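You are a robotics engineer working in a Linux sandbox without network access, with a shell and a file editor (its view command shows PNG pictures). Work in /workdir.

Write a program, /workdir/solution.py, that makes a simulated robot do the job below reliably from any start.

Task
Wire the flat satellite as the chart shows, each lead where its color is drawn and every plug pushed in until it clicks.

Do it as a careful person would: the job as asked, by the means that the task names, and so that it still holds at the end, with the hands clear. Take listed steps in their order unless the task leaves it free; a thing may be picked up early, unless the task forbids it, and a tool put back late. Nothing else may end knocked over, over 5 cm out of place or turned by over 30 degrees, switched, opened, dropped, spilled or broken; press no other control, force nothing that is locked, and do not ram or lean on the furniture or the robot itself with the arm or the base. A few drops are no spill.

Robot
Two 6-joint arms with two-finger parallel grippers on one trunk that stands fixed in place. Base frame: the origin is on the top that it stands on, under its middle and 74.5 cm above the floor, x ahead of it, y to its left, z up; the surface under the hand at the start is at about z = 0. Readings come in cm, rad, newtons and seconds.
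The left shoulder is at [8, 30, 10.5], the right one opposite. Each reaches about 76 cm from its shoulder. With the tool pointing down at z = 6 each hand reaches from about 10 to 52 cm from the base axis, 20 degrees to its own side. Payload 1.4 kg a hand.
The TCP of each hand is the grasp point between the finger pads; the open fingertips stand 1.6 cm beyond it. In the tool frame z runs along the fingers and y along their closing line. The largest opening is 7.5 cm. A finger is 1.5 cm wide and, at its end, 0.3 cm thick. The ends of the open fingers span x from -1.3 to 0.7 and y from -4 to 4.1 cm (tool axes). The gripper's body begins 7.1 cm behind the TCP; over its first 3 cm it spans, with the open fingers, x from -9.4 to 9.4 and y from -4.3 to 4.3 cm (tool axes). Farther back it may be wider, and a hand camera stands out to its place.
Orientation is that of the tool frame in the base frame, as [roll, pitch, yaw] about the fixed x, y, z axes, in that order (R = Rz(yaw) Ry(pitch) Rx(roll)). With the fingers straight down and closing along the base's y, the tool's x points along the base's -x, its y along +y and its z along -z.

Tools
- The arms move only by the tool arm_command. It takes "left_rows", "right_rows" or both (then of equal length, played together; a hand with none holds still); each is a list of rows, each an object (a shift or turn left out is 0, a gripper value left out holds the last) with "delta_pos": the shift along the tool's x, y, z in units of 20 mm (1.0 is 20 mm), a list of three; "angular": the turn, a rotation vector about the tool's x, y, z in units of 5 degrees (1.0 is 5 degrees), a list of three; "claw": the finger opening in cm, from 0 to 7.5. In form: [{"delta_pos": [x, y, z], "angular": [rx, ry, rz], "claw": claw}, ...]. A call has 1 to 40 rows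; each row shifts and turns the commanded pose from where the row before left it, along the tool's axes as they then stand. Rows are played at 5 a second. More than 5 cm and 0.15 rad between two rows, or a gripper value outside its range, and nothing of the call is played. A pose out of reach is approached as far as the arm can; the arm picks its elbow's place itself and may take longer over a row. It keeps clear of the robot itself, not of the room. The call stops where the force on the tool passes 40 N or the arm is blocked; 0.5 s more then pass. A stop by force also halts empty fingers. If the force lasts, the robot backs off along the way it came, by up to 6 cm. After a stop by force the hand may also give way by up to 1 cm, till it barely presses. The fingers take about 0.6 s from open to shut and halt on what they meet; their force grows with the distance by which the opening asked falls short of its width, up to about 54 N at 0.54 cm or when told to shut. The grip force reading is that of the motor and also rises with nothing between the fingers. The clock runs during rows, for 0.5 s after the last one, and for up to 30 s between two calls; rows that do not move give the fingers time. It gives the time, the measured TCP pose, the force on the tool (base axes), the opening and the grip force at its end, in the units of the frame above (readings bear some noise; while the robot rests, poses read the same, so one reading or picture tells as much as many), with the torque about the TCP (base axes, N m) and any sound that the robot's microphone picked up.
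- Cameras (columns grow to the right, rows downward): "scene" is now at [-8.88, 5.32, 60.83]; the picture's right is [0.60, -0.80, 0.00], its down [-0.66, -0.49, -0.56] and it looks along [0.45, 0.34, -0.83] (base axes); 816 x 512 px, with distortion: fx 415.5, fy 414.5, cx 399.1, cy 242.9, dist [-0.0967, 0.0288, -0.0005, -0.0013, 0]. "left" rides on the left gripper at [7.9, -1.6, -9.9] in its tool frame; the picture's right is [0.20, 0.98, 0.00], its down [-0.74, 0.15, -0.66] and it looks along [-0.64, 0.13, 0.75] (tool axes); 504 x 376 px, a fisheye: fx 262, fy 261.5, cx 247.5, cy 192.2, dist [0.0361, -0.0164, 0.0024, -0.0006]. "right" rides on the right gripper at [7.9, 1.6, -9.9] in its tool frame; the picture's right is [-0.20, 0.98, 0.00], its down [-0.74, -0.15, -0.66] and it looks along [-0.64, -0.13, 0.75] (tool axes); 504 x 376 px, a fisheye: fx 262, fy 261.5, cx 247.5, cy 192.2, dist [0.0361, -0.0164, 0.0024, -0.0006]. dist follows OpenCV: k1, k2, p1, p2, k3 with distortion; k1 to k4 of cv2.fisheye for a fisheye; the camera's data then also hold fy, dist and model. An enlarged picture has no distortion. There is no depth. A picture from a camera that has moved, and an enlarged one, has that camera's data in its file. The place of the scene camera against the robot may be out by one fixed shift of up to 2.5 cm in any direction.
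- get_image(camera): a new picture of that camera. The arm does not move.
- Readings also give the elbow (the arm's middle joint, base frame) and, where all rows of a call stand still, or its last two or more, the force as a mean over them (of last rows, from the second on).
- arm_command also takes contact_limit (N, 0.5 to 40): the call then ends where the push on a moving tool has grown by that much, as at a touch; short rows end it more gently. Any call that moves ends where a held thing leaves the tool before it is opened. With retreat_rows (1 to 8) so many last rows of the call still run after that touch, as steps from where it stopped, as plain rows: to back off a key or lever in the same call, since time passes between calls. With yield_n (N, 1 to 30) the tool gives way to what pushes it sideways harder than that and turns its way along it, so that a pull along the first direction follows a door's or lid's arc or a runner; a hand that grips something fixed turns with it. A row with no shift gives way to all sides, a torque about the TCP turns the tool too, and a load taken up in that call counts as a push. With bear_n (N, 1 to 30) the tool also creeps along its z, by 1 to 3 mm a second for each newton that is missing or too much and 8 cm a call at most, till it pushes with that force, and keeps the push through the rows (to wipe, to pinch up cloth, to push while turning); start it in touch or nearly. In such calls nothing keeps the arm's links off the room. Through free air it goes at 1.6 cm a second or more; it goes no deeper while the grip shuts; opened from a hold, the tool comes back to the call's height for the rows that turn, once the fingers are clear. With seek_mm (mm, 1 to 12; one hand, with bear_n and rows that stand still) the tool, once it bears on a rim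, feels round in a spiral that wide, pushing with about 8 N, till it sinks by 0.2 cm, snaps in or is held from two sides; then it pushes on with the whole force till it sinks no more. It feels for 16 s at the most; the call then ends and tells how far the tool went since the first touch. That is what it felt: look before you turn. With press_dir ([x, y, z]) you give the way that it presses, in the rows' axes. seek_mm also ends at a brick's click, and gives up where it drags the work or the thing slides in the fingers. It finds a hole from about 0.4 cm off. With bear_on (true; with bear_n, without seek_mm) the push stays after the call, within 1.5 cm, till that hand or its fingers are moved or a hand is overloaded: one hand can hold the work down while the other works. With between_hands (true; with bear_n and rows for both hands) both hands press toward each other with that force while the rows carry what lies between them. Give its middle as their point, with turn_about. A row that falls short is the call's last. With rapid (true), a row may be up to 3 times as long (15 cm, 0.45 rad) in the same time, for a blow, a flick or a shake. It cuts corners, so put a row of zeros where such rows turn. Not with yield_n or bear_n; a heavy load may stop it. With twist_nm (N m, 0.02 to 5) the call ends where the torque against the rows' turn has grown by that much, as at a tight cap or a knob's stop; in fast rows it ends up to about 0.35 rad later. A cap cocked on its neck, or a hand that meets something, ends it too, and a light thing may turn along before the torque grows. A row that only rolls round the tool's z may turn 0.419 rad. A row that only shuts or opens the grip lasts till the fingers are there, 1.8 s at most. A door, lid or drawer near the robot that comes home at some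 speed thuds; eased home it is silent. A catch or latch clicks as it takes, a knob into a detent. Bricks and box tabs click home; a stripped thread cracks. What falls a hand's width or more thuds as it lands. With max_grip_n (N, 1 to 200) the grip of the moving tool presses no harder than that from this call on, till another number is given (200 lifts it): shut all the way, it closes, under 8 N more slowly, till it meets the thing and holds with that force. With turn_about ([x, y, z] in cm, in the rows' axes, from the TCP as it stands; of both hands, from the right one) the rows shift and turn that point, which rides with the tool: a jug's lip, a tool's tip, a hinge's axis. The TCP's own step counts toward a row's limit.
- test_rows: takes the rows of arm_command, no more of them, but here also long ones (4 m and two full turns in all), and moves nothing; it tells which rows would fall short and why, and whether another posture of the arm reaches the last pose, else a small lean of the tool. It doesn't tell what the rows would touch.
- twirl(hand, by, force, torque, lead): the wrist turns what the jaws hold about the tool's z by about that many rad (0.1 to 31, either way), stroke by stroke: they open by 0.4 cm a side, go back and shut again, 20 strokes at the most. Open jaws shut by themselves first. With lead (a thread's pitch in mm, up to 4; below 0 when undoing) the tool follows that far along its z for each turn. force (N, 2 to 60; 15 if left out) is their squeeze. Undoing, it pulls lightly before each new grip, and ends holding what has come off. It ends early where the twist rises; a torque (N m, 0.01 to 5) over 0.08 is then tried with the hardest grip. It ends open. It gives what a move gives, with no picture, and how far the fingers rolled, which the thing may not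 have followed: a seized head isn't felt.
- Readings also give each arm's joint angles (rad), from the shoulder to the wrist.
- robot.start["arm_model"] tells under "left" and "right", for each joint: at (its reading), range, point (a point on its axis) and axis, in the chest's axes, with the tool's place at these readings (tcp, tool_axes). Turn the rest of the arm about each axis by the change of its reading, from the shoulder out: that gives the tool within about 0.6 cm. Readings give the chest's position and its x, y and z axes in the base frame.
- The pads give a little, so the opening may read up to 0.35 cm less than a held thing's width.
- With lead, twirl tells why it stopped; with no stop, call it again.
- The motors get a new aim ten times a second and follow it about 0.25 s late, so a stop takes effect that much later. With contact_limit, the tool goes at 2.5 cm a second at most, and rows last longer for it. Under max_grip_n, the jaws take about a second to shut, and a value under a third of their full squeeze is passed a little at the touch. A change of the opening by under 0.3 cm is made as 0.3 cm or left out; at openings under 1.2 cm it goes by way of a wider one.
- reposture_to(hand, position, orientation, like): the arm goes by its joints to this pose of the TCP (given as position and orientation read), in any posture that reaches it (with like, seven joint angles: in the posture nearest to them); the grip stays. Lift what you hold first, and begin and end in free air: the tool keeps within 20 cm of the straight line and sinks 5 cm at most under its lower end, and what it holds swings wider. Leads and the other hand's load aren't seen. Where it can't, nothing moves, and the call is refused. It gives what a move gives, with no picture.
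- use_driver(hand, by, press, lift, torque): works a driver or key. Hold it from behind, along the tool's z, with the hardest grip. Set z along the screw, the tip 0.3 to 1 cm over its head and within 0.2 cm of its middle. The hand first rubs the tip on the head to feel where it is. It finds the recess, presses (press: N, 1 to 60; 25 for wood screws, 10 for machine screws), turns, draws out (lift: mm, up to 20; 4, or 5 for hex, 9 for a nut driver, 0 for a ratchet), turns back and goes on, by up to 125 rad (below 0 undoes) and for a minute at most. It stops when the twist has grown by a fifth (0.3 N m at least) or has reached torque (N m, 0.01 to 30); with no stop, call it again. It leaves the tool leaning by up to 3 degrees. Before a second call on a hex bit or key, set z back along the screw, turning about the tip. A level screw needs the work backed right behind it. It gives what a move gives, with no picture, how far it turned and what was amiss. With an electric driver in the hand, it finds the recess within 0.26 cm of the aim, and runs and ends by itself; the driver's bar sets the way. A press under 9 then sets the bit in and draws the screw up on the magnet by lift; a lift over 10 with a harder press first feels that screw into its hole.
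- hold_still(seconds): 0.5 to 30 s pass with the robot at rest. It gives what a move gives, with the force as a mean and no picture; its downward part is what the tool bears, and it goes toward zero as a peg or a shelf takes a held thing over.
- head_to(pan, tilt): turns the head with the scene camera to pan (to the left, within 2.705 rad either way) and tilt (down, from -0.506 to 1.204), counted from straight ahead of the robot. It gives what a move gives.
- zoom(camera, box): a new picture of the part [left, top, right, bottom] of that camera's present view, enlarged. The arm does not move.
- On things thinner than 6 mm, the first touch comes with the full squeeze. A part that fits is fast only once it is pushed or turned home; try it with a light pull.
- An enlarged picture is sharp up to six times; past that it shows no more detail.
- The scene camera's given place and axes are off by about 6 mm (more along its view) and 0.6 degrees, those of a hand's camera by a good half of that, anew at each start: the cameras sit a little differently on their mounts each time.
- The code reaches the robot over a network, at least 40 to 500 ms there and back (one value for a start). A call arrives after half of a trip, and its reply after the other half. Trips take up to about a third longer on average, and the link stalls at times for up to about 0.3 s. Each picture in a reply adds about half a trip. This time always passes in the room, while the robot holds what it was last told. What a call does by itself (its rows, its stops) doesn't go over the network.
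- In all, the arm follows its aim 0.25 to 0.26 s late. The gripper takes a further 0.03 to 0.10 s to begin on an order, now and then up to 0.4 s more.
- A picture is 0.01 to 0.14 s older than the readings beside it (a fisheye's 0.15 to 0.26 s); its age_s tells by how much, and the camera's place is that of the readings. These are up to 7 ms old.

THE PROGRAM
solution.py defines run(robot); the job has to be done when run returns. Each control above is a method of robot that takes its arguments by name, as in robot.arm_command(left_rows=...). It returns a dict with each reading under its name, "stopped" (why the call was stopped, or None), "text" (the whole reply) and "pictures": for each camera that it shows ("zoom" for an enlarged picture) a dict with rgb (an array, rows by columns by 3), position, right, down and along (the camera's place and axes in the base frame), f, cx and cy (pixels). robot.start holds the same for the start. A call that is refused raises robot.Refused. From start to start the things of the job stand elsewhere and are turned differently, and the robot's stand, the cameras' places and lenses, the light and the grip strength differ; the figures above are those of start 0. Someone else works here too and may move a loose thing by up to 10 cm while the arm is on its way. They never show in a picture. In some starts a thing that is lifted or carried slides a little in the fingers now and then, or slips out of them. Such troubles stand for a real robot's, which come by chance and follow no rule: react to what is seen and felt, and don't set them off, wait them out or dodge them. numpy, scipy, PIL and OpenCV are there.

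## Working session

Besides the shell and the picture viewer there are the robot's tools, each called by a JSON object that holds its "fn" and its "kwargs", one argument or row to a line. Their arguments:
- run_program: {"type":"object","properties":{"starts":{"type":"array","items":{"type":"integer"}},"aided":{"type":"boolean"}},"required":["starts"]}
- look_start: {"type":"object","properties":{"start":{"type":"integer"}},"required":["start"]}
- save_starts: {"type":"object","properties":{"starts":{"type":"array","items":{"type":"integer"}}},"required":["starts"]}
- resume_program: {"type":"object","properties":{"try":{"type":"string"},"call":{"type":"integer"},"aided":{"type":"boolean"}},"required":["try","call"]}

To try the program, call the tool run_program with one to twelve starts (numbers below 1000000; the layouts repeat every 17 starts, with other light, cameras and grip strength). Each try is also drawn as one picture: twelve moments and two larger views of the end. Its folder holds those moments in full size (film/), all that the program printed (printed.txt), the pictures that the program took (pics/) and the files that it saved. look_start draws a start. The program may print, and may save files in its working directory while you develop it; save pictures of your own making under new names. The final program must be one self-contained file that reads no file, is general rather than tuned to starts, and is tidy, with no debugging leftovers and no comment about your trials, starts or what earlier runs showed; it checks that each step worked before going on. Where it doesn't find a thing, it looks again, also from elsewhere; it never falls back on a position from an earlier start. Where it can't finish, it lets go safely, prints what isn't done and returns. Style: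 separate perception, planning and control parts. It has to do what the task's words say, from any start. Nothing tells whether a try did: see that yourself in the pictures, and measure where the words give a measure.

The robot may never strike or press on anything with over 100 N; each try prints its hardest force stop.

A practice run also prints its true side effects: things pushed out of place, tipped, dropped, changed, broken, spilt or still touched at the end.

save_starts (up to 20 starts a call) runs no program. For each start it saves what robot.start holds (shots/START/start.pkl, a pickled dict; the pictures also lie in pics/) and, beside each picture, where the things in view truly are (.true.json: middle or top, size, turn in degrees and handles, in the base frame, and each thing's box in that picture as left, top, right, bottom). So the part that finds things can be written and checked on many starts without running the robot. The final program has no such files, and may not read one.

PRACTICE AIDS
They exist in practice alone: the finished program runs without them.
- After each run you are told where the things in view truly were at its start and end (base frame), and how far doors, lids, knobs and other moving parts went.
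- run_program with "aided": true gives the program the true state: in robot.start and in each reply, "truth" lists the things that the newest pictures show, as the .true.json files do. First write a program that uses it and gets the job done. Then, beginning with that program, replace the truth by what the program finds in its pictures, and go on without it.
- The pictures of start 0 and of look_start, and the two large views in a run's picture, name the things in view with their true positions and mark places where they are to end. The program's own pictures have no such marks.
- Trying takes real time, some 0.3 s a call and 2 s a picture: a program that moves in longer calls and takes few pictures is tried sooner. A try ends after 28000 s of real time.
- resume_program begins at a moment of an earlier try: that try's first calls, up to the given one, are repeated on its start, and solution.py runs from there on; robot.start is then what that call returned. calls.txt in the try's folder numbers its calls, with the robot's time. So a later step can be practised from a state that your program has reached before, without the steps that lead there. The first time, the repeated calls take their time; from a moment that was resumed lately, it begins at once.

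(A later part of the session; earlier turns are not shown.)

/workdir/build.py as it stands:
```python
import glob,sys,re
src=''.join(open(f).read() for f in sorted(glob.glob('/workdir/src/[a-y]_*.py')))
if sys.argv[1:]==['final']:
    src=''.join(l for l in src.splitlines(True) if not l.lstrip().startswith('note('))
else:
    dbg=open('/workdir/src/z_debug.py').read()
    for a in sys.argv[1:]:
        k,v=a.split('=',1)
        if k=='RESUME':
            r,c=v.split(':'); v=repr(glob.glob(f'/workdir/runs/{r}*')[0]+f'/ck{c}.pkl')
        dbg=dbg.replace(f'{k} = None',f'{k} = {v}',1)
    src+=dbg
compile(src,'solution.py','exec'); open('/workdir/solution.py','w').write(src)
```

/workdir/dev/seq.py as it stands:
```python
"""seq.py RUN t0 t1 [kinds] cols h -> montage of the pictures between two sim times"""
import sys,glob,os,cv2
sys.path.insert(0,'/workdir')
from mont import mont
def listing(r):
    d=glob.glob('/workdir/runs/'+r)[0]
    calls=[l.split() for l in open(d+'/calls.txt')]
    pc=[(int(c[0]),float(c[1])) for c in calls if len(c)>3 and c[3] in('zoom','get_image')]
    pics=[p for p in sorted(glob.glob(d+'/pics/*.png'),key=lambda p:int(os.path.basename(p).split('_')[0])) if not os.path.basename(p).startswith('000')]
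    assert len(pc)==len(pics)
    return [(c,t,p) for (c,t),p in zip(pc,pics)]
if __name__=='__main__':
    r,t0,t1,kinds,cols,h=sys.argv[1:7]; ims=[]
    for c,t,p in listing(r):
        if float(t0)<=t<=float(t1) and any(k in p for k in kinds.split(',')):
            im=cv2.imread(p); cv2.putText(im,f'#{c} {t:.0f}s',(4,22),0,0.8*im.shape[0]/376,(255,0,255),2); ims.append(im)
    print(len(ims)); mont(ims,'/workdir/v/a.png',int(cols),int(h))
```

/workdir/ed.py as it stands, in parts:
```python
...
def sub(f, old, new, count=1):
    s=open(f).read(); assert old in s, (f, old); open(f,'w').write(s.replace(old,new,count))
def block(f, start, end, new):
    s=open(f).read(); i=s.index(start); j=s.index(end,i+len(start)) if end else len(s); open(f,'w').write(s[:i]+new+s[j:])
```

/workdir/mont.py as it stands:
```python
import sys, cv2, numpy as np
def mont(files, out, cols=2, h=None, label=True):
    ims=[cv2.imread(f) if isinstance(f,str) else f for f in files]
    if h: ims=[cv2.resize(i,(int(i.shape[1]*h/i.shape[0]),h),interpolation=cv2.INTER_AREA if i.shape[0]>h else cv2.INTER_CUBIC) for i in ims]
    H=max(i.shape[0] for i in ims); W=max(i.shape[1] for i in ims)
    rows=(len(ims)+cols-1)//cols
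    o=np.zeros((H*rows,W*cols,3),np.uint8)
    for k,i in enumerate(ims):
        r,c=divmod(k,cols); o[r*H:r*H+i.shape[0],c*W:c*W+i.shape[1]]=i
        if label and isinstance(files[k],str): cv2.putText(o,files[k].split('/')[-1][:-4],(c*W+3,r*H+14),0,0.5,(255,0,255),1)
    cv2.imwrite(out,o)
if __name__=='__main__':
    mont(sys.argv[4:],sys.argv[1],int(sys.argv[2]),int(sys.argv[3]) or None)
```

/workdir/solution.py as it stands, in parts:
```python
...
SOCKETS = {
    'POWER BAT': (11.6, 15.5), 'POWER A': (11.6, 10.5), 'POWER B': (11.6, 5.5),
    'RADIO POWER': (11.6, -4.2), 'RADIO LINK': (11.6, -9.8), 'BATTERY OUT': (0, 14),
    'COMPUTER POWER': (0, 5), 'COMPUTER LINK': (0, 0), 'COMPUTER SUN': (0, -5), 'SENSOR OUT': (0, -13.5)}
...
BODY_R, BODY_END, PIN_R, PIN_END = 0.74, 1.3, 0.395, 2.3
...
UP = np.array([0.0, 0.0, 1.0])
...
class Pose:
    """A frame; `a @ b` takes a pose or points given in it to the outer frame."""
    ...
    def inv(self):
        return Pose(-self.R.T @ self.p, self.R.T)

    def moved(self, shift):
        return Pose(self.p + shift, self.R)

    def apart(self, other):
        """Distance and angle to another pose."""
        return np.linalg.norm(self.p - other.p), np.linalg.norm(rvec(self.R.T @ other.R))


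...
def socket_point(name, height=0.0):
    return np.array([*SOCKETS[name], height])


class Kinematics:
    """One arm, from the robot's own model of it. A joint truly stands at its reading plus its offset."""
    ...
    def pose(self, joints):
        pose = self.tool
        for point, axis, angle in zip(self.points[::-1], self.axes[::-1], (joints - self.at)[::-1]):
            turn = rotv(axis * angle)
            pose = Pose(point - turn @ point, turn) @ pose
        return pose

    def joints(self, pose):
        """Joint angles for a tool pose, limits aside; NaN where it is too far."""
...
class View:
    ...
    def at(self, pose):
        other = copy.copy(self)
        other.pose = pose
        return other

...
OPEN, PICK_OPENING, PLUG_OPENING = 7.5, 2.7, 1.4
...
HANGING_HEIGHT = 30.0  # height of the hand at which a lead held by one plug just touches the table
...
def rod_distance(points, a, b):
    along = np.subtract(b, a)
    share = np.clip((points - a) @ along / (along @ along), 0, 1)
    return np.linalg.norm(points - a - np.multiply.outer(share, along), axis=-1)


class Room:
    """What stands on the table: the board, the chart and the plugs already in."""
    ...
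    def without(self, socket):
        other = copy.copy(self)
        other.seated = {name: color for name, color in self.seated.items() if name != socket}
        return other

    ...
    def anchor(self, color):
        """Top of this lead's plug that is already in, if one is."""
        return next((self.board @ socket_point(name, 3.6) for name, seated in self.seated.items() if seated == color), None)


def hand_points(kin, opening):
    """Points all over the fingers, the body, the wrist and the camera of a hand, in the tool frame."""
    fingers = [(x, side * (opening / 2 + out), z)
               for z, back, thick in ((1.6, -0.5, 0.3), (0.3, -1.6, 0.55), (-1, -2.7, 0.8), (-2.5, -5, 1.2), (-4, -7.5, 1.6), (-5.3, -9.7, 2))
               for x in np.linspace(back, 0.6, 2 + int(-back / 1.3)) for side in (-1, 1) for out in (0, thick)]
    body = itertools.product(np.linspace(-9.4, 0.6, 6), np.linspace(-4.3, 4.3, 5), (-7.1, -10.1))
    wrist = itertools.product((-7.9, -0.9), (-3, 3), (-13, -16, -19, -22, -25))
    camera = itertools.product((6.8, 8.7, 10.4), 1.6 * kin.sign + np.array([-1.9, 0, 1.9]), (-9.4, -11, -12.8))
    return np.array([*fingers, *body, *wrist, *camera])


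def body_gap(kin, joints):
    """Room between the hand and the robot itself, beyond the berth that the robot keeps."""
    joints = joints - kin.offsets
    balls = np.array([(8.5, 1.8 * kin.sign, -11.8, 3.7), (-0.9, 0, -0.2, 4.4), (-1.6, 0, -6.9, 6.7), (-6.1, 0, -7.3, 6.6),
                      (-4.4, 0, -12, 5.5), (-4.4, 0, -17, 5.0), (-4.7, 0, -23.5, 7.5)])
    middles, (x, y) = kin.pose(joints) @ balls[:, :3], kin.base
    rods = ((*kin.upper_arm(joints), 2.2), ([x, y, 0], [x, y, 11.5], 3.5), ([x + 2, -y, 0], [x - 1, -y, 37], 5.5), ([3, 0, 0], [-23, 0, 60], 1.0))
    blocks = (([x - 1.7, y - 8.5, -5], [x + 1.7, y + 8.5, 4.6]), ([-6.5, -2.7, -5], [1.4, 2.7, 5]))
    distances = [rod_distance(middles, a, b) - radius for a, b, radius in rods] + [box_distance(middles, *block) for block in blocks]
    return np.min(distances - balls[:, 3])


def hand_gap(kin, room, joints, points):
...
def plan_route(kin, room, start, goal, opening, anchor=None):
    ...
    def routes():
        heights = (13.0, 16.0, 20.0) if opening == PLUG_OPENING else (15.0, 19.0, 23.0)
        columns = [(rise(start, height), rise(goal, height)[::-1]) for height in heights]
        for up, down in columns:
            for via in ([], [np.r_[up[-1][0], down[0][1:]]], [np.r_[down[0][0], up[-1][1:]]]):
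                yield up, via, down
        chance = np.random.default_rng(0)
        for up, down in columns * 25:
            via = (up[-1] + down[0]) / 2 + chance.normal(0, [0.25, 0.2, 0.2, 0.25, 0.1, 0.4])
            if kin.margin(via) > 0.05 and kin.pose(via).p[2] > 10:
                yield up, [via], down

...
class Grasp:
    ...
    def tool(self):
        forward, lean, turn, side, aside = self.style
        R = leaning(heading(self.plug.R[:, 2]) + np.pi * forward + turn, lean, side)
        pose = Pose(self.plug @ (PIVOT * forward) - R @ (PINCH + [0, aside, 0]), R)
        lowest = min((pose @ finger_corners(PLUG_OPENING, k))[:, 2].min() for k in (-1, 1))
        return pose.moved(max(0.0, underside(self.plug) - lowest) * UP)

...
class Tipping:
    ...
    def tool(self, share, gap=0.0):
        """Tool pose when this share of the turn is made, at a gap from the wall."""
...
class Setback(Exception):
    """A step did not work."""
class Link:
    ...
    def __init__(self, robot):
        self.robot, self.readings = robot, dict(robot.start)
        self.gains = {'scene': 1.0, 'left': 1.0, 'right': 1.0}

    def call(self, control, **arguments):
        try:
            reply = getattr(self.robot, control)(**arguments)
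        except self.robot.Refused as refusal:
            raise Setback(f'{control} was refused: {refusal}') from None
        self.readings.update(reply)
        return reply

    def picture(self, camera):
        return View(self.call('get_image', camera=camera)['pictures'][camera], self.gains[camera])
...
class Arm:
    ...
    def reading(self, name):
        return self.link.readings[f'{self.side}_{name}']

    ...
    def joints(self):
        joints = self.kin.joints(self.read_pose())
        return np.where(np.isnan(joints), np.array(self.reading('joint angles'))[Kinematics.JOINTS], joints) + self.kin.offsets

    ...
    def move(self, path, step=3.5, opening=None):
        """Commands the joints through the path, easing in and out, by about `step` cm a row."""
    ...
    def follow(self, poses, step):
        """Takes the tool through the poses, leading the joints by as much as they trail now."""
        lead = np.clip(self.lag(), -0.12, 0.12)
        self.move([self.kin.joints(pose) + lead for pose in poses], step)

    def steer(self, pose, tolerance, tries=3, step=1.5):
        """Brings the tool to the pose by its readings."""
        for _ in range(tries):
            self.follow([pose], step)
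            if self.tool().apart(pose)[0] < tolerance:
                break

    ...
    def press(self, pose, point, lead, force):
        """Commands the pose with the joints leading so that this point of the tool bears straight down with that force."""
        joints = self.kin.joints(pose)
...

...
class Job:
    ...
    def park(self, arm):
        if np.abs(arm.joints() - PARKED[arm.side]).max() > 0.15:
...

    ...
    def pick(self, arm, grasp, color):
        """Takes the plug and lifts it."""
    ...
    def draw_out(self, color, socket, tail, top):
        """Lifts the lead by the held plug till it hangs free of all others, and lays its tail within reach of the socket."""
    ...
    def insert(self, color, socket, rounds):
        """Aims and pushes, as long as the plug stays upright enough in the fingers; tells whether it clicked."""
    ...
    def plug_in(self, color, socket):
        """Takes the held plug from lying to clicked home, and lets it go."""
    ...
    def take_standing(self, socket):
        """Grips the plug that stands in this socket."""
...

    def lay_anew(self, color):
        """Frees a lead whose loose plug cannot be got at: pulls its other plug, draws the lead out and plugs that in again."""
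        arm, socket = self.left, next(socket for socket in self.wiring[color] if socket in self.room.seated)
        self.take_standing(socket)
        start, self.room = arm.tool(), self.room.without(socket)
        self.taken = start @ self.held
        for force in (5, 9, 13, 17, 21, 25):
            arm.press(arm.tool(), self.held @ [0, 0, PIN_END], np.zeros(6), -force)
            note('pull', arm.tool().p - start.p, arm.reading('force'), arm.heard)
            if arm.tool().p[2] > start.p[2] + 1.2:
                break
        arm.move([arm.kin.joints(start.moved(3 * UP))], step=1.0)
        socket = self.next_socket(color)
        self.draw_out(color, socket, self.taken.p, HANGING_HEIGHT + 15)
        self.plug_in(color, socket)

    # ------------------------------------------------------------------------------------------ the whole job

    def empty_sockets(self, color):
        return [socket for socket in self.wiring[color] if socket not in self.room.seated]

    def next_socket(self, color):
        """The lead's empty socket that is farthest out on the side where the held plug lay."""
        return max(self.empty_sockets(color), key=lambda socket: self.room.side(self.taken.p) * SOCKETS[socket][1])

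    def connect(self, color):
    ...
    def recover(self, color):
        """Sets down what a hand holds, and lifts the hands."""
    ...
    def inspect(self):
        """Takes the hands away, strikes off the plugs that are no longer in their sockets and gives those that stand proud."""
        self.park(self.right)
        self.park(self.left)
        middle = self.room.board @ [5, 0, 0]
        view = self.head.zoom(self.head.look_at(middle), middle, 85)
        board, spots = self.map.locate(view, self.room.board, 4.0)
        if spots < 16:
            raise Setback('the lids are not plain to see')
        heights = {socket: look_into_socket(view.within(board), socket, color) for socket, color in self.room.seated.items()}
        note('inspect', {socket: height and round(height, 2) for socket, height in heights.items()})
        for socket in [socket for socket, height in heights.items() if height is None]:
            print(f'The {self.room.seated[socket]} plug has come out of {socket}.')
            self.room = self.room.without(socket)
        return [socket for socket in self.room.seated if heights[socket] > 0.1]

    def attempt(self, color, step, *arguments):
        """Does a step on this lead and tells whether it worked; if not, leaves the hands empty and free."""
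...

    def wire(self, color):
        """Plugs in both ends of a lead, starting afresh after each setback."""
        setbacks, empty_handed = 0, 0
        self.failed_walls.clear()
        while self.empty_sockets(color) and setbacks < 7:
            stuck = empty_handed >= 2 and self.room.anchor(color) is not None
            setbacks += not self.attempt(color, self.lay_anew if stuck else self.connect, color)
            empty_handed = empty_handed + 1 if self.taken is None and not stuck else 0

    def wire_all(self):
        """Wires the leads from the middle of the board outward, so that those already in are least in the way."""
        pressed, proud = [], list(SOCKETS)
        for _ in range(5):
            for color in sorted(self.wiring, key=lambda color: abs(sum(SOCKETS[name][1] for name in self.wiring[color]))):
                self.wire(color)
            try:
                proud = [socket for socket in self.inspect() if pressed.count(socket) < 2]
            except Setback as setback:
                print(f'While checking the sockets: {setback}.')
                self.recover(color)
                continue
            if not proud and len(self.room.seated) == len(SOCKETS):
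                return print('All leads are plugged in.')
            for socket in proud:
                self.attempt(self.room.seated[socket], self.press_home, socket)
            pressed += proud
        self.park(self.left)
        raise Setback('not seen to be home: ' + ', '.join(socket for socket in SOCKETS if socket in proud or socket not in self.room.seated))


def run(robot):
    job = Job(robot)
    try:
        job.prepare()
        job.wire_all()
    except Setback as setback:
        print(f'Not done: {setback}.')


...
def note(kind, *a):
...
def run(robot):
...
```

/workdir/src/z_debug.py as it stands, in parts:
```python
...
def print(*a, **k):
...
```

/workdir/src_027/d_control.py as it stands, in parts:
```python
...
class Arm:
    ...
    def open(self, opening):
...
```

{"fn": "run_program", "kwargs": {
  "starts": [200,204],
  "aided": true
}}

```text
start 200: the program ran to its end; ended at 276 s after 194 calls; force stops 0; side effects: none; picture: runs/030_start200/film.png
truly, at the start (base frame, cm): red lead middle [24.3, 50.3, 0.4]; red plug middle [14.6, 47.7, 0.7], turned -65.0 degrees; red plug middle [16.5, 43.8, 0.7], turned -65.0 degrees; orange lead middle [26.9, 51.6, 0.5]; orange plug middle [18.0, 56.3, 0.7], turned -106.0 degrees; orange plug middle [16.6, 52.0, 0.7], turned -102.0 degrees; yellow lead middle [43.8, 63.8, 0.3]; yellow plug middle [34.3, 67.1, 0.8], turned -97.0 degrees; yellow plug middle [33.8, 63.0, 0.8], turned -97.0 degrees; blue lead middle [45.1, -11.1, 0.3]; blue plug middle [36.1, -5.9, 0.8], turned -96.0 degrees; blue plug middle [35.7, -10.1, 0.8], turned -96.0 degrees; green lead middle [25.7, -4.8, 0.3]; green plug middle [15.6, -4.0, 0.8], turned -83.0 degrees; green plug middle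 [16.1, -8.2, 0.8], turned -83.0 degrees; wiring chart middle [56.9, 11.1, 13.3], turned -87.0 degrees
truly, at the end (base frame, cm): red lead middle [24.1, 50.6, 0.3]; orange lead middle [41.0, 38.7, 2.9]; orange plug middle [30.8, 50.1, 0.8], turned -121.0 degrees; orange plug middle [40.0, 30.0, 4.9], turned -98.0 degrees; yellow lead middle [43.8, 63.8, 0.3]; yellow plug middle [34.3, 67.1, 0.8], turned -97.0 degrees; yellow plug middle [33.8, 63.0, 0.8], turned -97.0 degrees; blue lead middle [45.1, -11.1, 0.3]; blue plug middle [36.1, -5.9, 0.8], turned -96.0 degrees; blue plug middle [35.7, -10.1, 0.8], turned -96.0 degrees; green lead middle [25.7, -4.8, 0.3]; wiring chart middle [56.9, 11.1, 13.3], turned -87.0 degrees
END taken [40.0, 30.0, 4.9] 1 2.9 ''
END pulled 9 [40.0, 30.0, 4.9] 1 -8.0 ''
END  released [40.0, 30.0, 4.9] 1 -0.8 ''
END   pressed 6 [40.0, 30.0, 4.9] 1 5.6 ''
END   pressed 12 [40.0, 30.0, 4.9] 1 10.9 ''
END   pressed 18 [40.0, 30.0, 4.9] 1 17.4 ''
END   pressed 22 [40.0, 30.0, 4.9] 1 21.0 ''
END taken [40.0, 30.0, 4.9] 1 2.4 ''
END pulled 11 [40.0, 30.0, 4.9] 1 -10.3 ''
END  released [40.0, 30.0, 4.9] 1 -0.9 ''
END   pressed 6 [40.0, 30.0, 4.9] 0 5.0 ''
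END   pressed 12 [40.0, 30.0, 4.9] 0 12.2 ''
END   pressed 18 [40.0, 30.0, 4.9] 0 17.3 ''
END   pressed 22 [40.0, 30.0, 4.9] 0 22.5 ''
END taken [40.0, 30.0, 4.9] 0 1.4 ''
END pulled 13 [40.0, 30.0, 4.9] 0 -9.6 ''
END  released [40.0, 30.0, 4.9] 0 -0.4 ''
END   pressed 6 [40.0, 30.0, 4.9] 0 5.4 ''
END   pressed 12 [40.0, 30.0, 4.9] 0 12.3 ''
END   pressed 18 [40.0, 30.0, 4.9] 0 18.6 ''
END   pressed 22 [40.0, 30.0, 4.9] 0 21.0 ''
END taken [40.0, 30.0, 4.9] 0 1.4 ''
END pulled 15 [40.0, 30.0, 5.0] 0 -12.3 ''
END  released [40.0, 30.0, 5.1] 0 -1.3 ''
END   pressed 6 [40.0, 30.0, 5.1] 0 4.8 ''
END   pressed 12 [40.0, 30.0, 4.9] 1 10.6 ''
END   pressed 18 [40.0, 30.0, 4.9] 1 18.0 ''
END   pressed 22 [40.0, 30.0, 4.9] 1 20.7 ''
END taken [40.0, 30.0, 4.9] 0 -0.1 ''
END pulled 17 [40.0, 30.0, 5.1] 0 -11.3 ''
END  released [40.0, 30.0, 5.2] 0 -0.1 ''
END   pressed 6 [40.0, 30.0, 5.2] 0 5.2 ''
END   pressed 12 [40.0, 30.0, 5.0] 0 10.4 ''
END   pressed 18 [40.0, 30.0, 4.9] 0 17.1 ''
END   pressed 22 [40.0, 30.0, 4.9] 0 21.1 ''
END seated 1 real 542

start 204: the program ran to its end; ended at 228 s after 147 calls; force stops 0; side effects: fs orange lead b is still touched; picture: runs/030_start204/film.png
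truly, at the start (base frame, cm): red lead middle [23.2, 46.8, 0.5]; red plug middle [13.0, 46.2, 0.7], turned -74.0 degrees; orange lead middle [25.8, 48.6, 0.4]; orange plug middle [17.7, 55.0, 0.8], turned -115.0 degrees; orange plug middle [16.3, 51.0, 0.8], turned -119.0 degrees; yellow lead middle [16.1, 63.6, 0.3]; yellow plug middle [6.8, 59.7, 0.8], turned -55.0 degrees; yellow plug middle [9.2, 56.2, 0.8], turned -55.0 degrees; blue lead middle [34.5, -13.8, 0.3]; blue plug middle [24.5, -12.9, 0.8], turned -83.0 degrees; blue plug middle [24.9, -17.0, 0.8], turned -83.0 degrees; green lead middle [24.6, -6.9, 0.3]; green plug middle [14.4, -6.7, 0.8], turned -79.0 degrees; green plug middle [15.2, -10.8, 0.8], turned -79.0 degrees; wiring chart middle [50.8, 19.3, 13.3], turned -91.0 degrees
truly, at the end (base frame, cm): orange lead middle [40.1, 33.0, 5.8]; orange plug middle [32.9, 44.3, 0.8], turned 43.0 degrees; orange plug middle [37.5, 30.0, 8.0], turned -100.0 degrees; yellow lead middle [16.1, 63.6, 0.3]; yellow plug middle [6.8, 59.7, 0.8], turned -55.0 degrees; yellow plug middle [9.2, 56.2, 0.8], turned -55.0 degrees; blue lead middle [34.5, -13.8, 0.3]; blue plug middle [24.5, -12.9, 0.8], turned -83.0 degrees; blue plug middle [24.9, -17.0, 0.8], turned -83.0 degrees; green lead middle [24.6, -6.9, 0.3]; green plug middle [14.4, -6.7, 0.8], turned -79.0 degrees; green plug middle [15.2, -10.8, 0.8], turned -79.0 degrees; wiring chart middle [50.8, 19.3, 13.3], turned -91.0 degrees
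END taken [35.0, 30.0, 4.9] 0 0.9 ''
END pulled 9 [35.0, 30.0, 4.9] 0 -6.7 ''
END  released [35.0, 30.0, 4.9] 0 -1.1 ''
END   pressed 6 [35.0, 30.0, 4.9] 0 4.6 ''
END   pressed 12 [35.0, 30.0, 4.9] 0 12.2 ''
END   pressed 18 [35.0, 30.0, 4.9] 0 17.1 ''
END   pressed 22 [35.0, 30.0, 4.9] 0 21.8 ''
END taken [35.0, 30.0, 4.9] 0 3.3 ''
END pulled 11 [35.0, 30.0, 4.9] 0 -11.1 ''
END  released [35.0, 30.0, 4.9] 0 -1.7 ''
END   pressed 6 [35.0, 30.0, 4.9] 0 5.3 ''
END   pressed 12 [35.0, 30.0, 4.9] 0 10.2 ''
END   pressed 18 [35.0, 30.0, 4.9] 0 15.2 ''
END   pressed 22 [35.0, 30.0, 4.9] 0 20.5 ''
END taken [35.0, 30.0, 4.9] 0 2.3 ''
END pulled 13 [35.0, 30.0, 4.9] 0 -11.2 ''
END  released [35.0, 30.0, 4.9] 0 -1.8 ''
END   pressed 6 [35.0, 30.0, 4.9] 0 4.7 ''
END   pressed 12 [35.0, 30.0, 4.9] 0 10.7 ''
END   pressed 18 [35.0, 30.0, 4.9] 0 17.9 ''
END   pressed 22 [35.0, 30.0, 4.9] 0 20.8 ''
END taken [35.0, 30.0, 4.9] 0 3.1 ''
END pulled 15 [37.5, 30.0, 8.0] 7 -1.9 'pop'
END seated 1 real 411
```

```bash
cd /workdir && head -3 runs/027_start210/calls.txt | cut -c1-200; for s in 210 207; do grep -n -i -E "stop|pop|force" runs/027_start$s/calls.txt | cut -c1-260 | head -8; done; grep -h "stopped" runs/027_start210/printed.txt runs/027_start207/printed.txt
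```

```text
1 2.3 s arm_command
2 6.5 s arm_command
3 8.0 s head_to
With the blue lead: the left arm stopped in row 4 (left hand): the force on the tool passed its limit at 43 N (the readings are from after the stop); the commanded pose is now the measured one.
With the orange lead: the left arm stopped in row 6 (left hand): the force on the tool passed its limit at 42 N (the readings are from after the stop); the commanded pose is now the measured one.
```

```bash
cd /workdir && ls runs/027_start210/film; python3 dev/seq.py 027_start210 470 620 _left,_zoom 6 220
```

```text
00_0s.png
01_38s.png
02_90s.png
03_126s.png
04_163s.png
05_261s.png
06_415s.png
07_544s.png
08_673s.png
09_790s.png
10_977s.png
11_1099s.png
16
```

View /workdir/v/a.png

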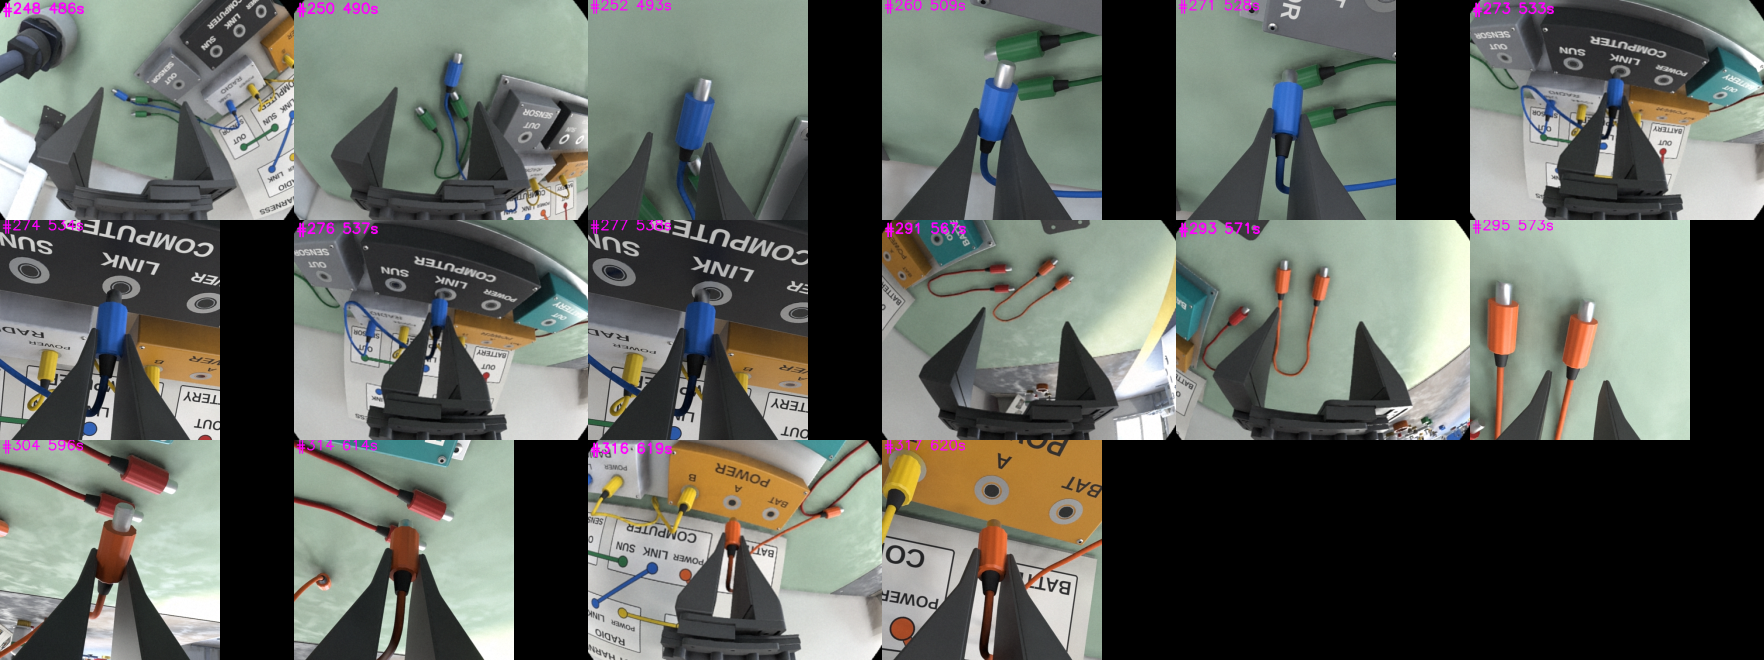

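```bash
cd /workdir && python3 dev/seq.py 027_start210 385 480 _left,_zoom 6 220; awk '$2>395 && $2<450' runs/027_start210/calls.txt | tr '\n' ';'
```

```text
12
203 396.1 s arm_command;204 396.5 s get_image;205 397.4 s zoom;206 400.2 s arm_command;207 402.1 s arm_command;208 404.2 s arm_command;209 406.1 s arm_command;210 408.0 s arm_command;211 410.1 s arm_command;212 412.1 s arm_command;213 415.2 s arm_command;214 416.9 s arm_command;215 418.9 s arm_command;216 422.2 s arm_command;217 422.6 s get_image;218 427.5 s arm_command;219 428.0 s get_image;220 430.9 s arm_command;221 431.3 s zoom;222 433.2 s arm_command;223 434.9 s arm_command;224 436.5 s arm_command;225 438.1 s arm_command;226 439.8 s arm_command;227 443.3 s arm_command;228 443.7 s get_image;229 448.4 s arm_command;230 448.7 s get_image;
```

View /workdir/v/a.png

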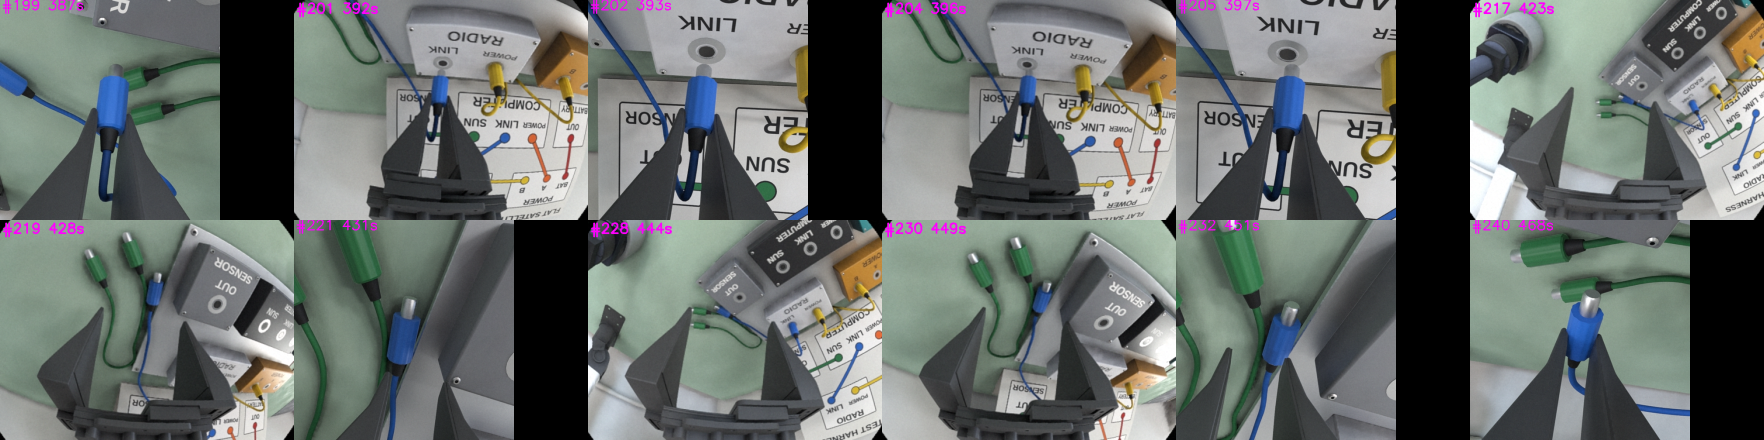

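```bash
cd /workdir && python3 - <<'E'
import re,glob,numpy as np
rows=[]
for f in glob.glob('runs/02[5-9]*/log.txt'):
    L=open(f).read().split('\n')
    for i,l in enumerate(L):
        if 'down err' in l:
            n=[float(x) for x in re.findall(r'-?\d+\.?\d*',l.split('down err')[1])]
            c=int(re.search(r'#(\d+)',l)[1]); j=max(k for k in range(i) if ' refine ' in L[k]); c0=int(re.search(r'#(\d+)',L[j])[1])
            rows.append((n[2],np.hypot(n[0],n[1]),n[-1],c-c0))
r=np.array(rows); print(len(r))
print('Fz pct',np.percentile(r[:,2],[5,25,50,75,90,95,99,100]))
print('z pct',np.percentile(r[:,0],[5,25,50,75,90,95,99,100]))
print(r[r[:,0]>0.3].round(2))
print(r[r[:,2]>15].round(2))
E
```

```text
335
Fz pct [ 1.8    5.3    7.1   10.6   15.4   17.72  22.426 28.6  ]
z pct [-0.11    0.15    0.26    0.35    0.47    0.566   0.9794  1.38  ]
[[3.30e-01 2.40e-01 1.09e+01 4.00e+00]
 [3.60e-01 6.30e-01 1.25e+01 3.00e+00]
 [3.10e-01 8.90e-01 1.25e+01 3.00e+00]
 [4.00e-01 2.10e-01 9.40e+00 4.00e+00]
 [8.40e-01 2.10e-01 1.70e+01 3.00e+00]
 [3.60e-01 2.00e-01 7.10e+00 3.00e+00]
 [3.80e-01 2.30e-01 1.49e+01 3.00e+00]
 [4.10e-01 1.80e-01 1.08e+01 3.00e+00]
 [4.00e-01 6.00e-02 1.19e+01 3.00e+00]
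 [3.50e-01 2.40e-01 1.06e+01 2.00e+00]
 [4.80e-01 4.00e-02 1.21e+01 3.00e+00]
 [5.30e-01 9.00e-02 5.70e+00 5.00e+00]
 [8.60e-01 2.20e-01 1.06e+01 3.00e+00]
 [3.20e-01 3.10e-01 6.70e+00 2.00e+00]
 [3.50e-01 2.80e-01 1.04e+01 3.00e+00]
 [3.70e-01 3.00e-02 6.40e+00 4.00e+00]
 [3.20e-01 2.20e-01 6.70e+00 2.00e+00]
 [4.90e-01 5.00e-02 1.55e+01 3.00e+00]
 [3.10e-01 1.40e-01 9.00e+00 2.00e+00]
 [3.60e-01 2.10e-01 1.05e+01 2.00e+00]
 [5.40e-01 1.60e-01 2.11e+01 3.00e+00]
 [5.10e-01 3.70e-01 1.41e+01 4.00e+00]
 [4.50e-01 1.00e-01 1.73e+01 3.00e+00]
 [5.20e-01 1.50e-01 1.81e+01 3.00e+00]
 [4.30e-01 5.10e-01 1.27e+01 4.00e+00]
 [4.70e-01 2.00e-02 1.72e+01 3.00e+00]
 [3.20e-01 3.20e-01 6.30e+00 4.00e+00]
 [5.80e-01 1.20e-01 6.20e+00 3.00e+00]
 [3.50e-01 2.40e-01 3.10e+00 2.00e+00]
 [3.40e-01 1.30e-01 1.14e+01 2.00e+00]
 [3.20e-01 3.60e-01 4.10e+00 5.00e+00]
 [3.10e-01 1.10e-01 6.30e+00 2.00e+00]
 [3.30e-01 2.00e-01 2.10e+00 2.00e+00]
 [3.60e-01 9.00e-02 2.16e+01 3.00e+00]
 [3.40e-01 1.70e-01 1.14e+01 2.00e+00]
 [1.38e+00 2.50e-01 2.86e+01 3.00e+00]
 [3.50e-01 1.60e-01 5.40e+00 3.00e+00]
 [6.20e-01 4.00e-02 1.98e+01 3.00e+00]
 [3.30e-01 1.70e-01 1.05e+01 2.00e+00]
 [3.60e-01 3.30e-01 1.15e+01 5.00e+00]
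 [1.01e+00 5.90e-01 1.80e+01 4.00e+00]
 [3.60e-01 2.40e-01 8.30e+00 2.00e+00]
 [4.40e-01 5.00e-02 6.00e+00 5.00e+00]
 [4.40e-01 1.40e-01 1.05e+01 3.00e+00]
 [3.40e-01 2.80e-01 4.00e+00 5.00e+00]
 [3.20e-01 1.50e-01 1.54e+01 2.00e+00]
 [5.90e-01 3.10e-01 1.64e+01 3.00e+00]
 [4.80e-01 2.50e-01 1.16e+01 4.00e+00]
 [3.10e-01 4.10e-01 1.97e+01 5.00e+00]
 [3.60e-01 1.50e-01 1.71e+01 3.00e+00]
 [4.30e-01 2.20e-01 1.08e+01 4.00e+00]
 [5.10e-01 1.70e-01 1.21e+01 4.00e+00]
 [4.40e-01 5.60e-01 1.43e+01 3.00e+00]
 [3.40e-01 2.40e-01 7.90e+00 3.00e+00]
 [3.60e-01 1.50e-01 9.90e+00 4.00e+00]
 [1.06e+00 2.20e-01 2.17e+01 3.00e+00]
 [4.40e-01 2.20e-01 1.32e+01 4.00e+00]
 [4.40e-01 2.70e-01 1.19e+01 4.00e+00]
 [4.20e-01 9.00e-02 6.20e+00 5.00e+00]
 [3.50e-01 1.40e-01 8.20e+00 3.00e+00]
 [3.70e-01 2.70e-01 7.60e+00 3.00e+00]
 [3.50e-01 7.50e-01 9.20e+00 3.00e+00]
 [5.20e-01 3.30e-01 1.41e+01 3.00e+00]
 [4.60e-01 2.20e-01 1.74e+01 3.00e+00]
 [3.70e-01 2.70e-01 1.21e+01 3.00e+00]
 [3.90e-01 3.80e-01 1.13e+01 4.00e+00]
 [3.80e-01 2.70e-01 5.20e+00 5.00e+00]
 [3.40e-01 1.60e-01 1.30e+01 3.00e+00]
 [6.60e-01 4.00e-02 1.76e+01 3.00e+00]
 [3.10e-01 1.70e-01 4.60e+00 2.00e+00]
 [4.70e-01 8.00e-02 9.70e+00 4.00e+00]
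 [3.20e-01 1.80e-01 1.46e+01 3.00e+00]
 [3.40e-01 8.00e-02 1.02e+01 2.00e+00]
 [3.20e-01 9.00e-02 8.90e+00 2.00e+00]
 [3.30e-01 2.30e-01 1.54e+01 2.00e+00]
 [3.40e-01 3.70e-01 1.05e+01 4.00e+00]
 [3.50e-01 2.50e-01 5.70e+00 3.00e+00]
 [5.80e-01 2.50e-01 9.40e+00 4.00e+00]
 [3.70e-01 2.70e-01 1.09e+01 3.00e+00]
 [3.40e-01 2.50e-01 1.42e+01 4.00e+00]
 [4.40e-01 2.20e-01 1.27e+01 3.00e+00]
 [6.10e-01 1.70e-01 2.02e+01 3.00e+00]
 [3.40e-01 2.10e-01 9.60e+00 2.00e+00]
 [3.70e-01 1.40e-01 6.60e+00 2.00e+00]
 [3.40e-01 5.00e-02 6.10e+00 3.00e+00]
 [4.60e-01 1.30e-01 1.14e+01 3.00e+00]
 [3.20e-01 2.30e-01 4.80e+00 3.00e+00]
 [3.40e-01 2.10e-01 8.20e+00 2.00e+00]
 [3.80e-01 1.90e-01 8.40e+00 3.00e+00]
 [3.50e-01 5.00e-01 1.37e+01 4.00e+00]
 [3.60e-01 2.00e-01 1.19e+01 2.00e+00]
 [3.50e-01 2.10e-01 1.17e+01 2.00e+00]
 [3.60e-01 2.40e-01 7.70e+00 2.00e+00]
 [3.20e-01 2.60e-01 6.70e+00 2.00e+00]
 [3.40e-01 2.30e-01 5.10e+00 2.00e+00]
 [4.30e-01 4.00e-02 9.30e+00 3.00e+00]
 [3.30e-01 6.50e-01 1.02e+01 3.00e+00]
 [5.20e-01 1.90e-01 1.91e+01 3.00e+00]
 [4.10e-01 1.10e-01 1.69e+01 3.00e+00]
 [4.70e-01 2.20e-01 1.21e+01 3.00e+00]
 [6.00e-01 1.50e-01 1.50e+01 3.00e+00]
 [3.50e-01 1.50e-01 9.20e+00 3.00e+00]
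 [3.20e-01 2.30e-01 1.13e+01 2.00e+00]
 [3.70e-01 2.00e-02 1.56e+01 3.00e+00]
 [3.20e-01 3.20e-01 2.20e+00 4.00e+00]
 [3.20e-01 2.20e-01 1.19e+01 3.00e+00]
 [4.30e-01 2.10e-01 7.80e+00 3.00e+00]
 [9.20e-01 2.00e-01 1.71e+01 4.00e+00]
 [3.40e-01 2.80e-01 1.81e+01 3.00e+00]
 [4.10e-01 5.40e-01 1.23e+01 3.00e+00]
 [7.00e-01 4.20e-01 1.70e+01 4.00e+00]
 [3.30e-01 3.30e-01 9.70e+00 2.00e+00]
 [5.00e-01 3.90e-01 1.67e+01 3.00e+00]
 [4.20e-01 2.20e-01 1.27e+01 4.00e+00]
 [3.50e-01 2.50e-01 1.83e+01 3.00e+00]
 [3.20e-01 7.70e-01 1.48e+01 3.00e+00]
 [5.60e-01 2.30e-01 2.03e+01 3.00e+00]
 [4.20e-01 1.00e-02 1.02e+01 3.00e+00]
 [3.60e-01 2.20e-01 6.70e+00 3.00e+00]
 [8.10e-01 3.10e-01 1.00e+01 5.00e+00]
 [4.00e-01 2.90e-01 1.42e+01 4.00e+00]
 [1.15e+00 4.40e-01 1.76e+01 5.00e+00]
 [3.50e-01 6.80e-01 9.50e+00 5.00e+00]
 [4.40e-01 2.90e-01 1.41e+01 3.00e+00]
 [3.50e-01 1.10e-01 1.15e+01 3.00e+00]
 [5.50e-01 1.90e-01 1.12e+01 4.00e+00]
 [5.40e-01 2.20e-01 2.76e+01 3.00e+00]
 [3.50e-01 2.10e-01 8.10e+00 3.00e+00]
 [4.50e-01 2.50e-01 1.25e+01 3.00e+00]
 [4.80e-01 2.70e-01 8.90e+00 5.00e+00]
 [3.60e-01 2.40e-01 1.61e+01 3.00e+00]
 [3.90e-01 1.80e-01 7.70e+00 4.00e+00]
 [4.50e-01 8.00e-02 1.72e+01 3.00e+00]
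 [7.20e-01 3.00e-02 1.82e+01 3.00e+00]]
[[8.40e-01 2.10e-01 1.70e+01 3.00e+00]
 [4.90e-01 5.00e-02 1.55e+01 3.00e+00]
 [5.40e-01 1.60e-01 2.11e+01 3.00e+00]
 [4.50e-01 1.00e-01 1.73e+01 3.00e+00]
 [5.20e-01 1.50e-01 1.81e+01 3.00e+00]
 [4.70e-01 2.00e-02 1.72e+01 3.00e+00]
 [3.60e-01 9.00e-02 2.16e+01 3.00e+00]
 [1.38e+00 2.50e-01 2.86e+01 3.00e+00]
 [6.20e-01 4.00e-02 1.98e+01 3.00e+00]
 [1.01e+00 5.90e-01 1.80e+01 4.00e+00]
 [3.20e-01 1.50e-01 1.54e+01 2.00e+00]
 [5.90e-01 3.10e-01 1.64e+01 3.00e+00]
 [3.10e-01 4.10e-01 1.97e+01 5.00e+00]
 [3.60e-01 1.50e-01 1.71e+01 3.00e+00]
 [1.06e+00 2.20e-01 2.17e+01 3.00e+00]
 [3.00e-01 1.40e-01 2.28e+01 3.00e+00]
 [4.60e-01 2.20e-01 1.74e+01 3.00e+00]
 [6.60e-01 4.00e-02 1.76e+01 3.00e+00]
 [3.30e-01 2.30e-01 1.54e+01 2.00e+00]
 [6.10e-01 1.70e-01 2.02e+01 3.00e+00]
 [2.80e-01 7.00e-02 2.30e+01 3.00e+00]
 [5.20e-01 1.90e-01 1.91e+01 3.00e+00]
 [4.10e-01 1.10e-01 1.69e+01 3.00e+00]
 [3.70e-01 2.00e-02 1.56e+01 3.00e+00]
 [9.20e-01 2.00e-01 1.71e+01 4.00e+00]
 [3.40e-01 2.80e-01 1.81e+01 3.00e+00]
 [7.00e-01 4.20e-01 1.70e+01 4.00e+00]
 [5.00e-01 3.90e-01 1.67e+01 3.00e+00]
 [3.50e-01 2.50e-01 1.83e+01 3.00e+00]
 [5.60e-01 2.30e-01 2.03e+01 3.00e+00]
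 [1.15e+00 4.40e-01 1.76e+01 5.00e+00]
 [5.40e-01 2.20e-01 2.76e+01 3.00e+00]
 [3.60e-01 2.40e-01 1.61e+01 3.00e+00]
 [4.50e-01 8.00e-02 1.72e+01 3.00e+00]
 [7.20e-01 3.00e-02 1.82e+01 3.00e+00]]
```

```bash
cd /workdir && cat > /tmp/p.py <<'E'
from ed import *
sub(C, '''        return next((self.board @ socket_point(name, 3.6) for name, seated in self.seated.items() if seated == color), None)
''', '''        return next((self.board @ socket_point(name, 3.6) for name, seated in self.seated.items() if seated == color), None)

    def under_arch(self, points):
        """Whether any of these points is near a finished lead, which may stand up as a high arch."""
        flat = (self.board.inv() @ points)[:, :2]
        return any(rod_distance(flat, SOCKETS[a], SOCKETS[b]).min() < 8
                   for a, b in itertools.combinations(self.seated, 2) if self.seated[a] == self.seated[b])


def plan_order(wiring):
    """The leads of the right half, then of the left, each from the middle outward: so those already in are least in the way."""
    middles = {color: np.mean([SOCKETS[name][1] for name in sockets]) for color, sockets in wiring.items()}
    return sorted(wiring, key=lambda color: (middles[color] > 2.5, abs(middles[color])))


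def plan_socket(kin, room, sockets, place):
    """Which of its empty sockets a lead that lies at this place goes into next. It is the outer one, so that the tail stays off
    the boxes. But the finished loop falls outward from there: if that would cover an empty socket, it is the inner one, as
    long as the tail can then be got at."""
    side = room.side(place)
    inner, outer = (pick(sockets, key=lambda name: side * SOCKETS[name][1]) for pick in (min, max))
    beside = np.add(SOCKETS[outer], (0, 5 * side))
    covers = any(np.linalg.norm(xy - beside) < 2 for name, xy in SOCKETS.items() if name not in room.seated)
    handy = side * SOCKETS[inner][1] > 0 and np.linalg.norm((room.board @ socket_point(inner))[:2] - kin.base) > 15
    return inner if covers and handy else outer
''')
sub(C, '''        heights = (13.0, 16.0, 20.0) if opening == PLUG_OPENING else (15.0, 19.0, 23.0)
''', '''        way = np.array([kin.pose(joints).p for joints in np.linspace(start, goal, 12)])
        heights = (13.0, 16.0, 20.0) if opening == PLUG_OPENING else (24.0, 19.0, 15.0) if room.under_arch(way) else (15.0, 19.0, 23.0)
''')
sub(D, '''        """Brings the tool to the pose by its readings."""
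        for _ in range(tries):
            self.follow([pose], step)
            if self.tool().apart(pose)[0] < tolerance:
''', '''        """Brings the tool to the pose by its readings, or till it bears on something."""
        for _ in range(tries):
            self.follow([pose], step)
            if self.tool().apart(pose)[0] < tolerance or self.reading('force')[2] > 14:
''')
sub(D, '''        self.gains = {'scene': 1.0, 'left': 1.0, 'right': 1.0}
''', '''        self.gains = {'scene': 1.0, 'left': 1.0, 'right': 1.0}
        self.popped = False  # whether a plug was heard to come out
''')
sub(D, '''        self.readings.update(reply)
        return reply
''', '''        self.readings.update(reply)
        self.popped |= 'pop' in (reply.get('heard') or '')
        return reply
''')
block(E, '    def lay_anew(self, color):', '    # ------------------------------------------------------------------------------------------ the whole job', '''    def pull(self, socket):
        """Draws the plug out of this socket."""
        arm = self.left
        self.take_standing(socket)
        start, self.room = arm.tool(), self.room.without(socket)
        self.taken = start @ self.held
        for force in (5, 9, 13, 17, 21, 25):
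            arm.press(arm.tool(), self.held @ [0, 0, PIN_END], np.zeros(6), -force)
            note('pull', arm.tool().p - start.p, arm.reading('force'), arm.heard)
            if arm.tool().p[2] > start.p[2] + 1.2:
                break
        arm.move([arm.kin.joints(start.moved(3 * UP))], step=1.0)
        self.link.popped = False

    def plug_anew(self, socket):
        """Pulls a plug that something under its rim keeps from its seat, and plugs it in again."""
        color = self.room.seated[socket]
        self.pull(socket)
        self.plug_in(color, socket)

    def lay_anew(self, color):
        """Frees a lead whose loose plug cannot be got at: pulls its other plug, draws the lead out and plugs it into its outer socket."""
        self.pull(next(socket for socket in self.wiring[color] if socket in self.room.seated))
        socket = max(self.wiring[color], key=lambda socket: self.room.side(self.taken.p) * SOCKETS[socket][1])
        self.draw_out(color, socket, self.taken.p, HANGING_HEIGHT + 15)
        self.plug_in(color, socket)

''')
sub(E, '''        """The lead's empty socket that is farthest out on the side where the held plug lay."""
        return max(self.empty_sockets(color), key=lambda socket: self.room.side(self.taken.p) * SOCKETS[socket][1])
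''', '''        return plan_socket(self.left.kin, self.room, self.empty_sockets(color), self.taken.p)
''')
sub(E, '''        """Takes the hands away, strikes off the plugs that are no longer in their sockets and gives those that stand proud."""
        self.park(self.right)
''', '''        """Takes the hands away, strikes off the plugs that are no longer in their sockets and tells how proud the others stand."""
        self.park(self.right)
''')
sub(E, '''        return [socket for socket in self.room.seated if heights[socket] > 0.1]
''', '''        self.link.popped = False
        return {socket: heights[socket] for socket in self.room.seated}
''')
block(E, '    def wire(self, color):', 'def run(robot):', '''    def wire(self, color):
        """Plugs in both ends of a lead, starting afresh after each setback."""
        setbacks, empty_handed = 0, 0
        self.failed_walls.clear()
        while self.empty_sockets(color) and setbacks < 7:
            stuck = empty_handed >= 2 and self.room.anchor(color) is not None
            setbacks += not self.attempt(color, self.lay_anew if stuck else self.connect, color)
            empty_handed = empty_handed + 1 if self.taken is None and not stuck else 0
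            if self.link.popped:
                setbacks += 1
                self.attempt(color, self.inspect)

    def wire_all(self):
        """Wires lead after lead, then looks at all plugs and mends those that are not home."""
        mended, proud = [], list(SOCKETS)
        for _ in range(6):
            for color in plan_order(self.wiring):
                self.wire(color)
            try:
                proud = [socket for socket, height in self.inspect().items() if height > (0.22 if socket in mended else 0.12)]
            except Setback as setback:
                print(f'While checking the sockets: {setback}.')
                self.recover(color)
                continue
            if not proud and len(self.room.seated) == len(SOCKETS):
                return print('All leads are plugged in.')
            for socket in proud:
                self.attempt(self.room.seated[socket], self.plug_anew if mended.count(socket) == 1 else self.press_home, socket)
            mended += proud
        self.park(self.left)
        raise Setback('not seen to be home: ' + ', '.join(socket for socket in SOCKETS if socket in proud or socket not in self.room.seated))


''')
E
PYTHONPATH=. python3 /tmp/p.py && cat ed.py && python3 build.py && python3 - <<'E'
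import pickle,glob,sys
sys.path.insert(0,'/workdir')
import solution as S, numpy as np
st=pickle.load(open(glob.glob('shots/0/start.pkl')[0],'rb'))
kin=S.Kinematics(st['arm_model']['left'],np.array(st['chest position'])); print(kin.base)
W={'red':['POWER BAT','BATTERY OUT'],'orange':['POWER A','COMPUTER POWER'],'yellow':['POWER B','RADIO POWER'],'green':['COMPUTER SUN','SENSOR OUT'],'blue':['RADIO LINK','COMPUTER LINK']}
print(S.plan_order(W))
for x0 in (17,18.4,20,22,23.4,28.4):
    room=S.Room(S.Pose([x0,19.5,3.6])); out=[]
    for c in S.plan_order(W):
        out.append(S.plan_socket(kin,room,W[c],np.array([20,50 if c in('red','orange','yellow') else -5,0])))
        room.seated.update({s:c for s in W[c]})
    print(x0,np.linalg.norm((room.board@S.socket_point('COMPUTER POWER'))[:2]-kin.base).round(1),out, room.under_arch(np.array([[x0,20,10.]])), room.under_arch(np.array([[x0,60,10.]])))
E
grep -h " offsets " runs/026*/log.txt | awk '{print}' | grep -E "^[0-9]+s #1[0-9] " | sed 's/.*\] \[/[/' | sort | awk 'NR%3==0' | head -20
```

```text
A='/workdir/src/a_geometry.py'; B='/workdir/src/b_perception.py'; C='/workdir/src/c_planning.py'; D='/workdir/src/d_control.py'; E='/workdir/src/e_job.py'; Z='/workdir/src/z_debug.py'
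def sub(f, old, new, count=1):
    s=open(f).read(); assert old in s, (f, old); open(f,'w').write(s.replace(old,new,count))
def block(f, start, end, new):
    s=open(f).read(); i=s.index(start); j=s.index(end,i+len(start)) if end else len(s); open(f,'w').write(s[:i]+new+s[j:])
[ 5.98 30.  ]
['yellow', 'blue', 'green', 'orange', 'red']
17 12.3 ['POWER B', 'RADIO LINK', 'SENSOR OUT', 'POWER A', 'POWER BAT'] True False
18.4 13.6 ['POWER B', 'RADIO LINK', 'SENSOR OUT', 'POWER A', 'POWER BAT'] True False
20 15.1 ['POWER B', 'RADIO LINK', 'SENSOR OUT', 'COMPUTER POWER', 'POWER BAT'] True False
22 16.9 ['POWER B', 'RADIO LINK', 'SENSOR OUT', 'COMPUTER POWER', 'POWER BAT'] True False
23.4 18.3 ['POWER B', 'RADIO LINK', 'SENSOR OUT', 'COMPUTER POWER', 'POWER BAT'] True False
28.4 23.1 ['POWER B', 'RADIO LINK', 'SENSOR OUT', 'COMPUTER POWER', 'POWER BAT'] True False
[17.78 19.67  3.6 ]
[21.84 19.88  3.6 ]
[23.2  19.69  3.6 ]
[24.18 19.47  3.6 ]
[24.39 19.47  3.6 ]
[28.41 19.27  3.6 ]
[32.88 18.79  3.6 ]
[33.06 20.39  3.6 ]
[33.29 19.44  3.6 ]
[33.57 19.5   3.6 ]
[33.7  19.15  3.6 ]
[33.77 19.87  3.6 ]
[35.08 20.19  3.6 ]
[35.32 19.14  3.6 ]
```

```bash
cd /workdir && sed -i 's/\[:2\] - kin.base) > 15$/[:2] - kin.base) > 16/' src/c_planning.py && grep -n "kin.base) > 16" src/c_planning.py && python3 build.py && python3 dev/unused.py
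```

```text
105:    handy = side * SOCKETS[inner][1] > 0 and np.linalg.norm((room.board @ socket_point(inner))[:2] - kin.base) > 16
unused def t_orange
unused def t_var
unused def t_pull
unused import os
longest line 215 True True
```

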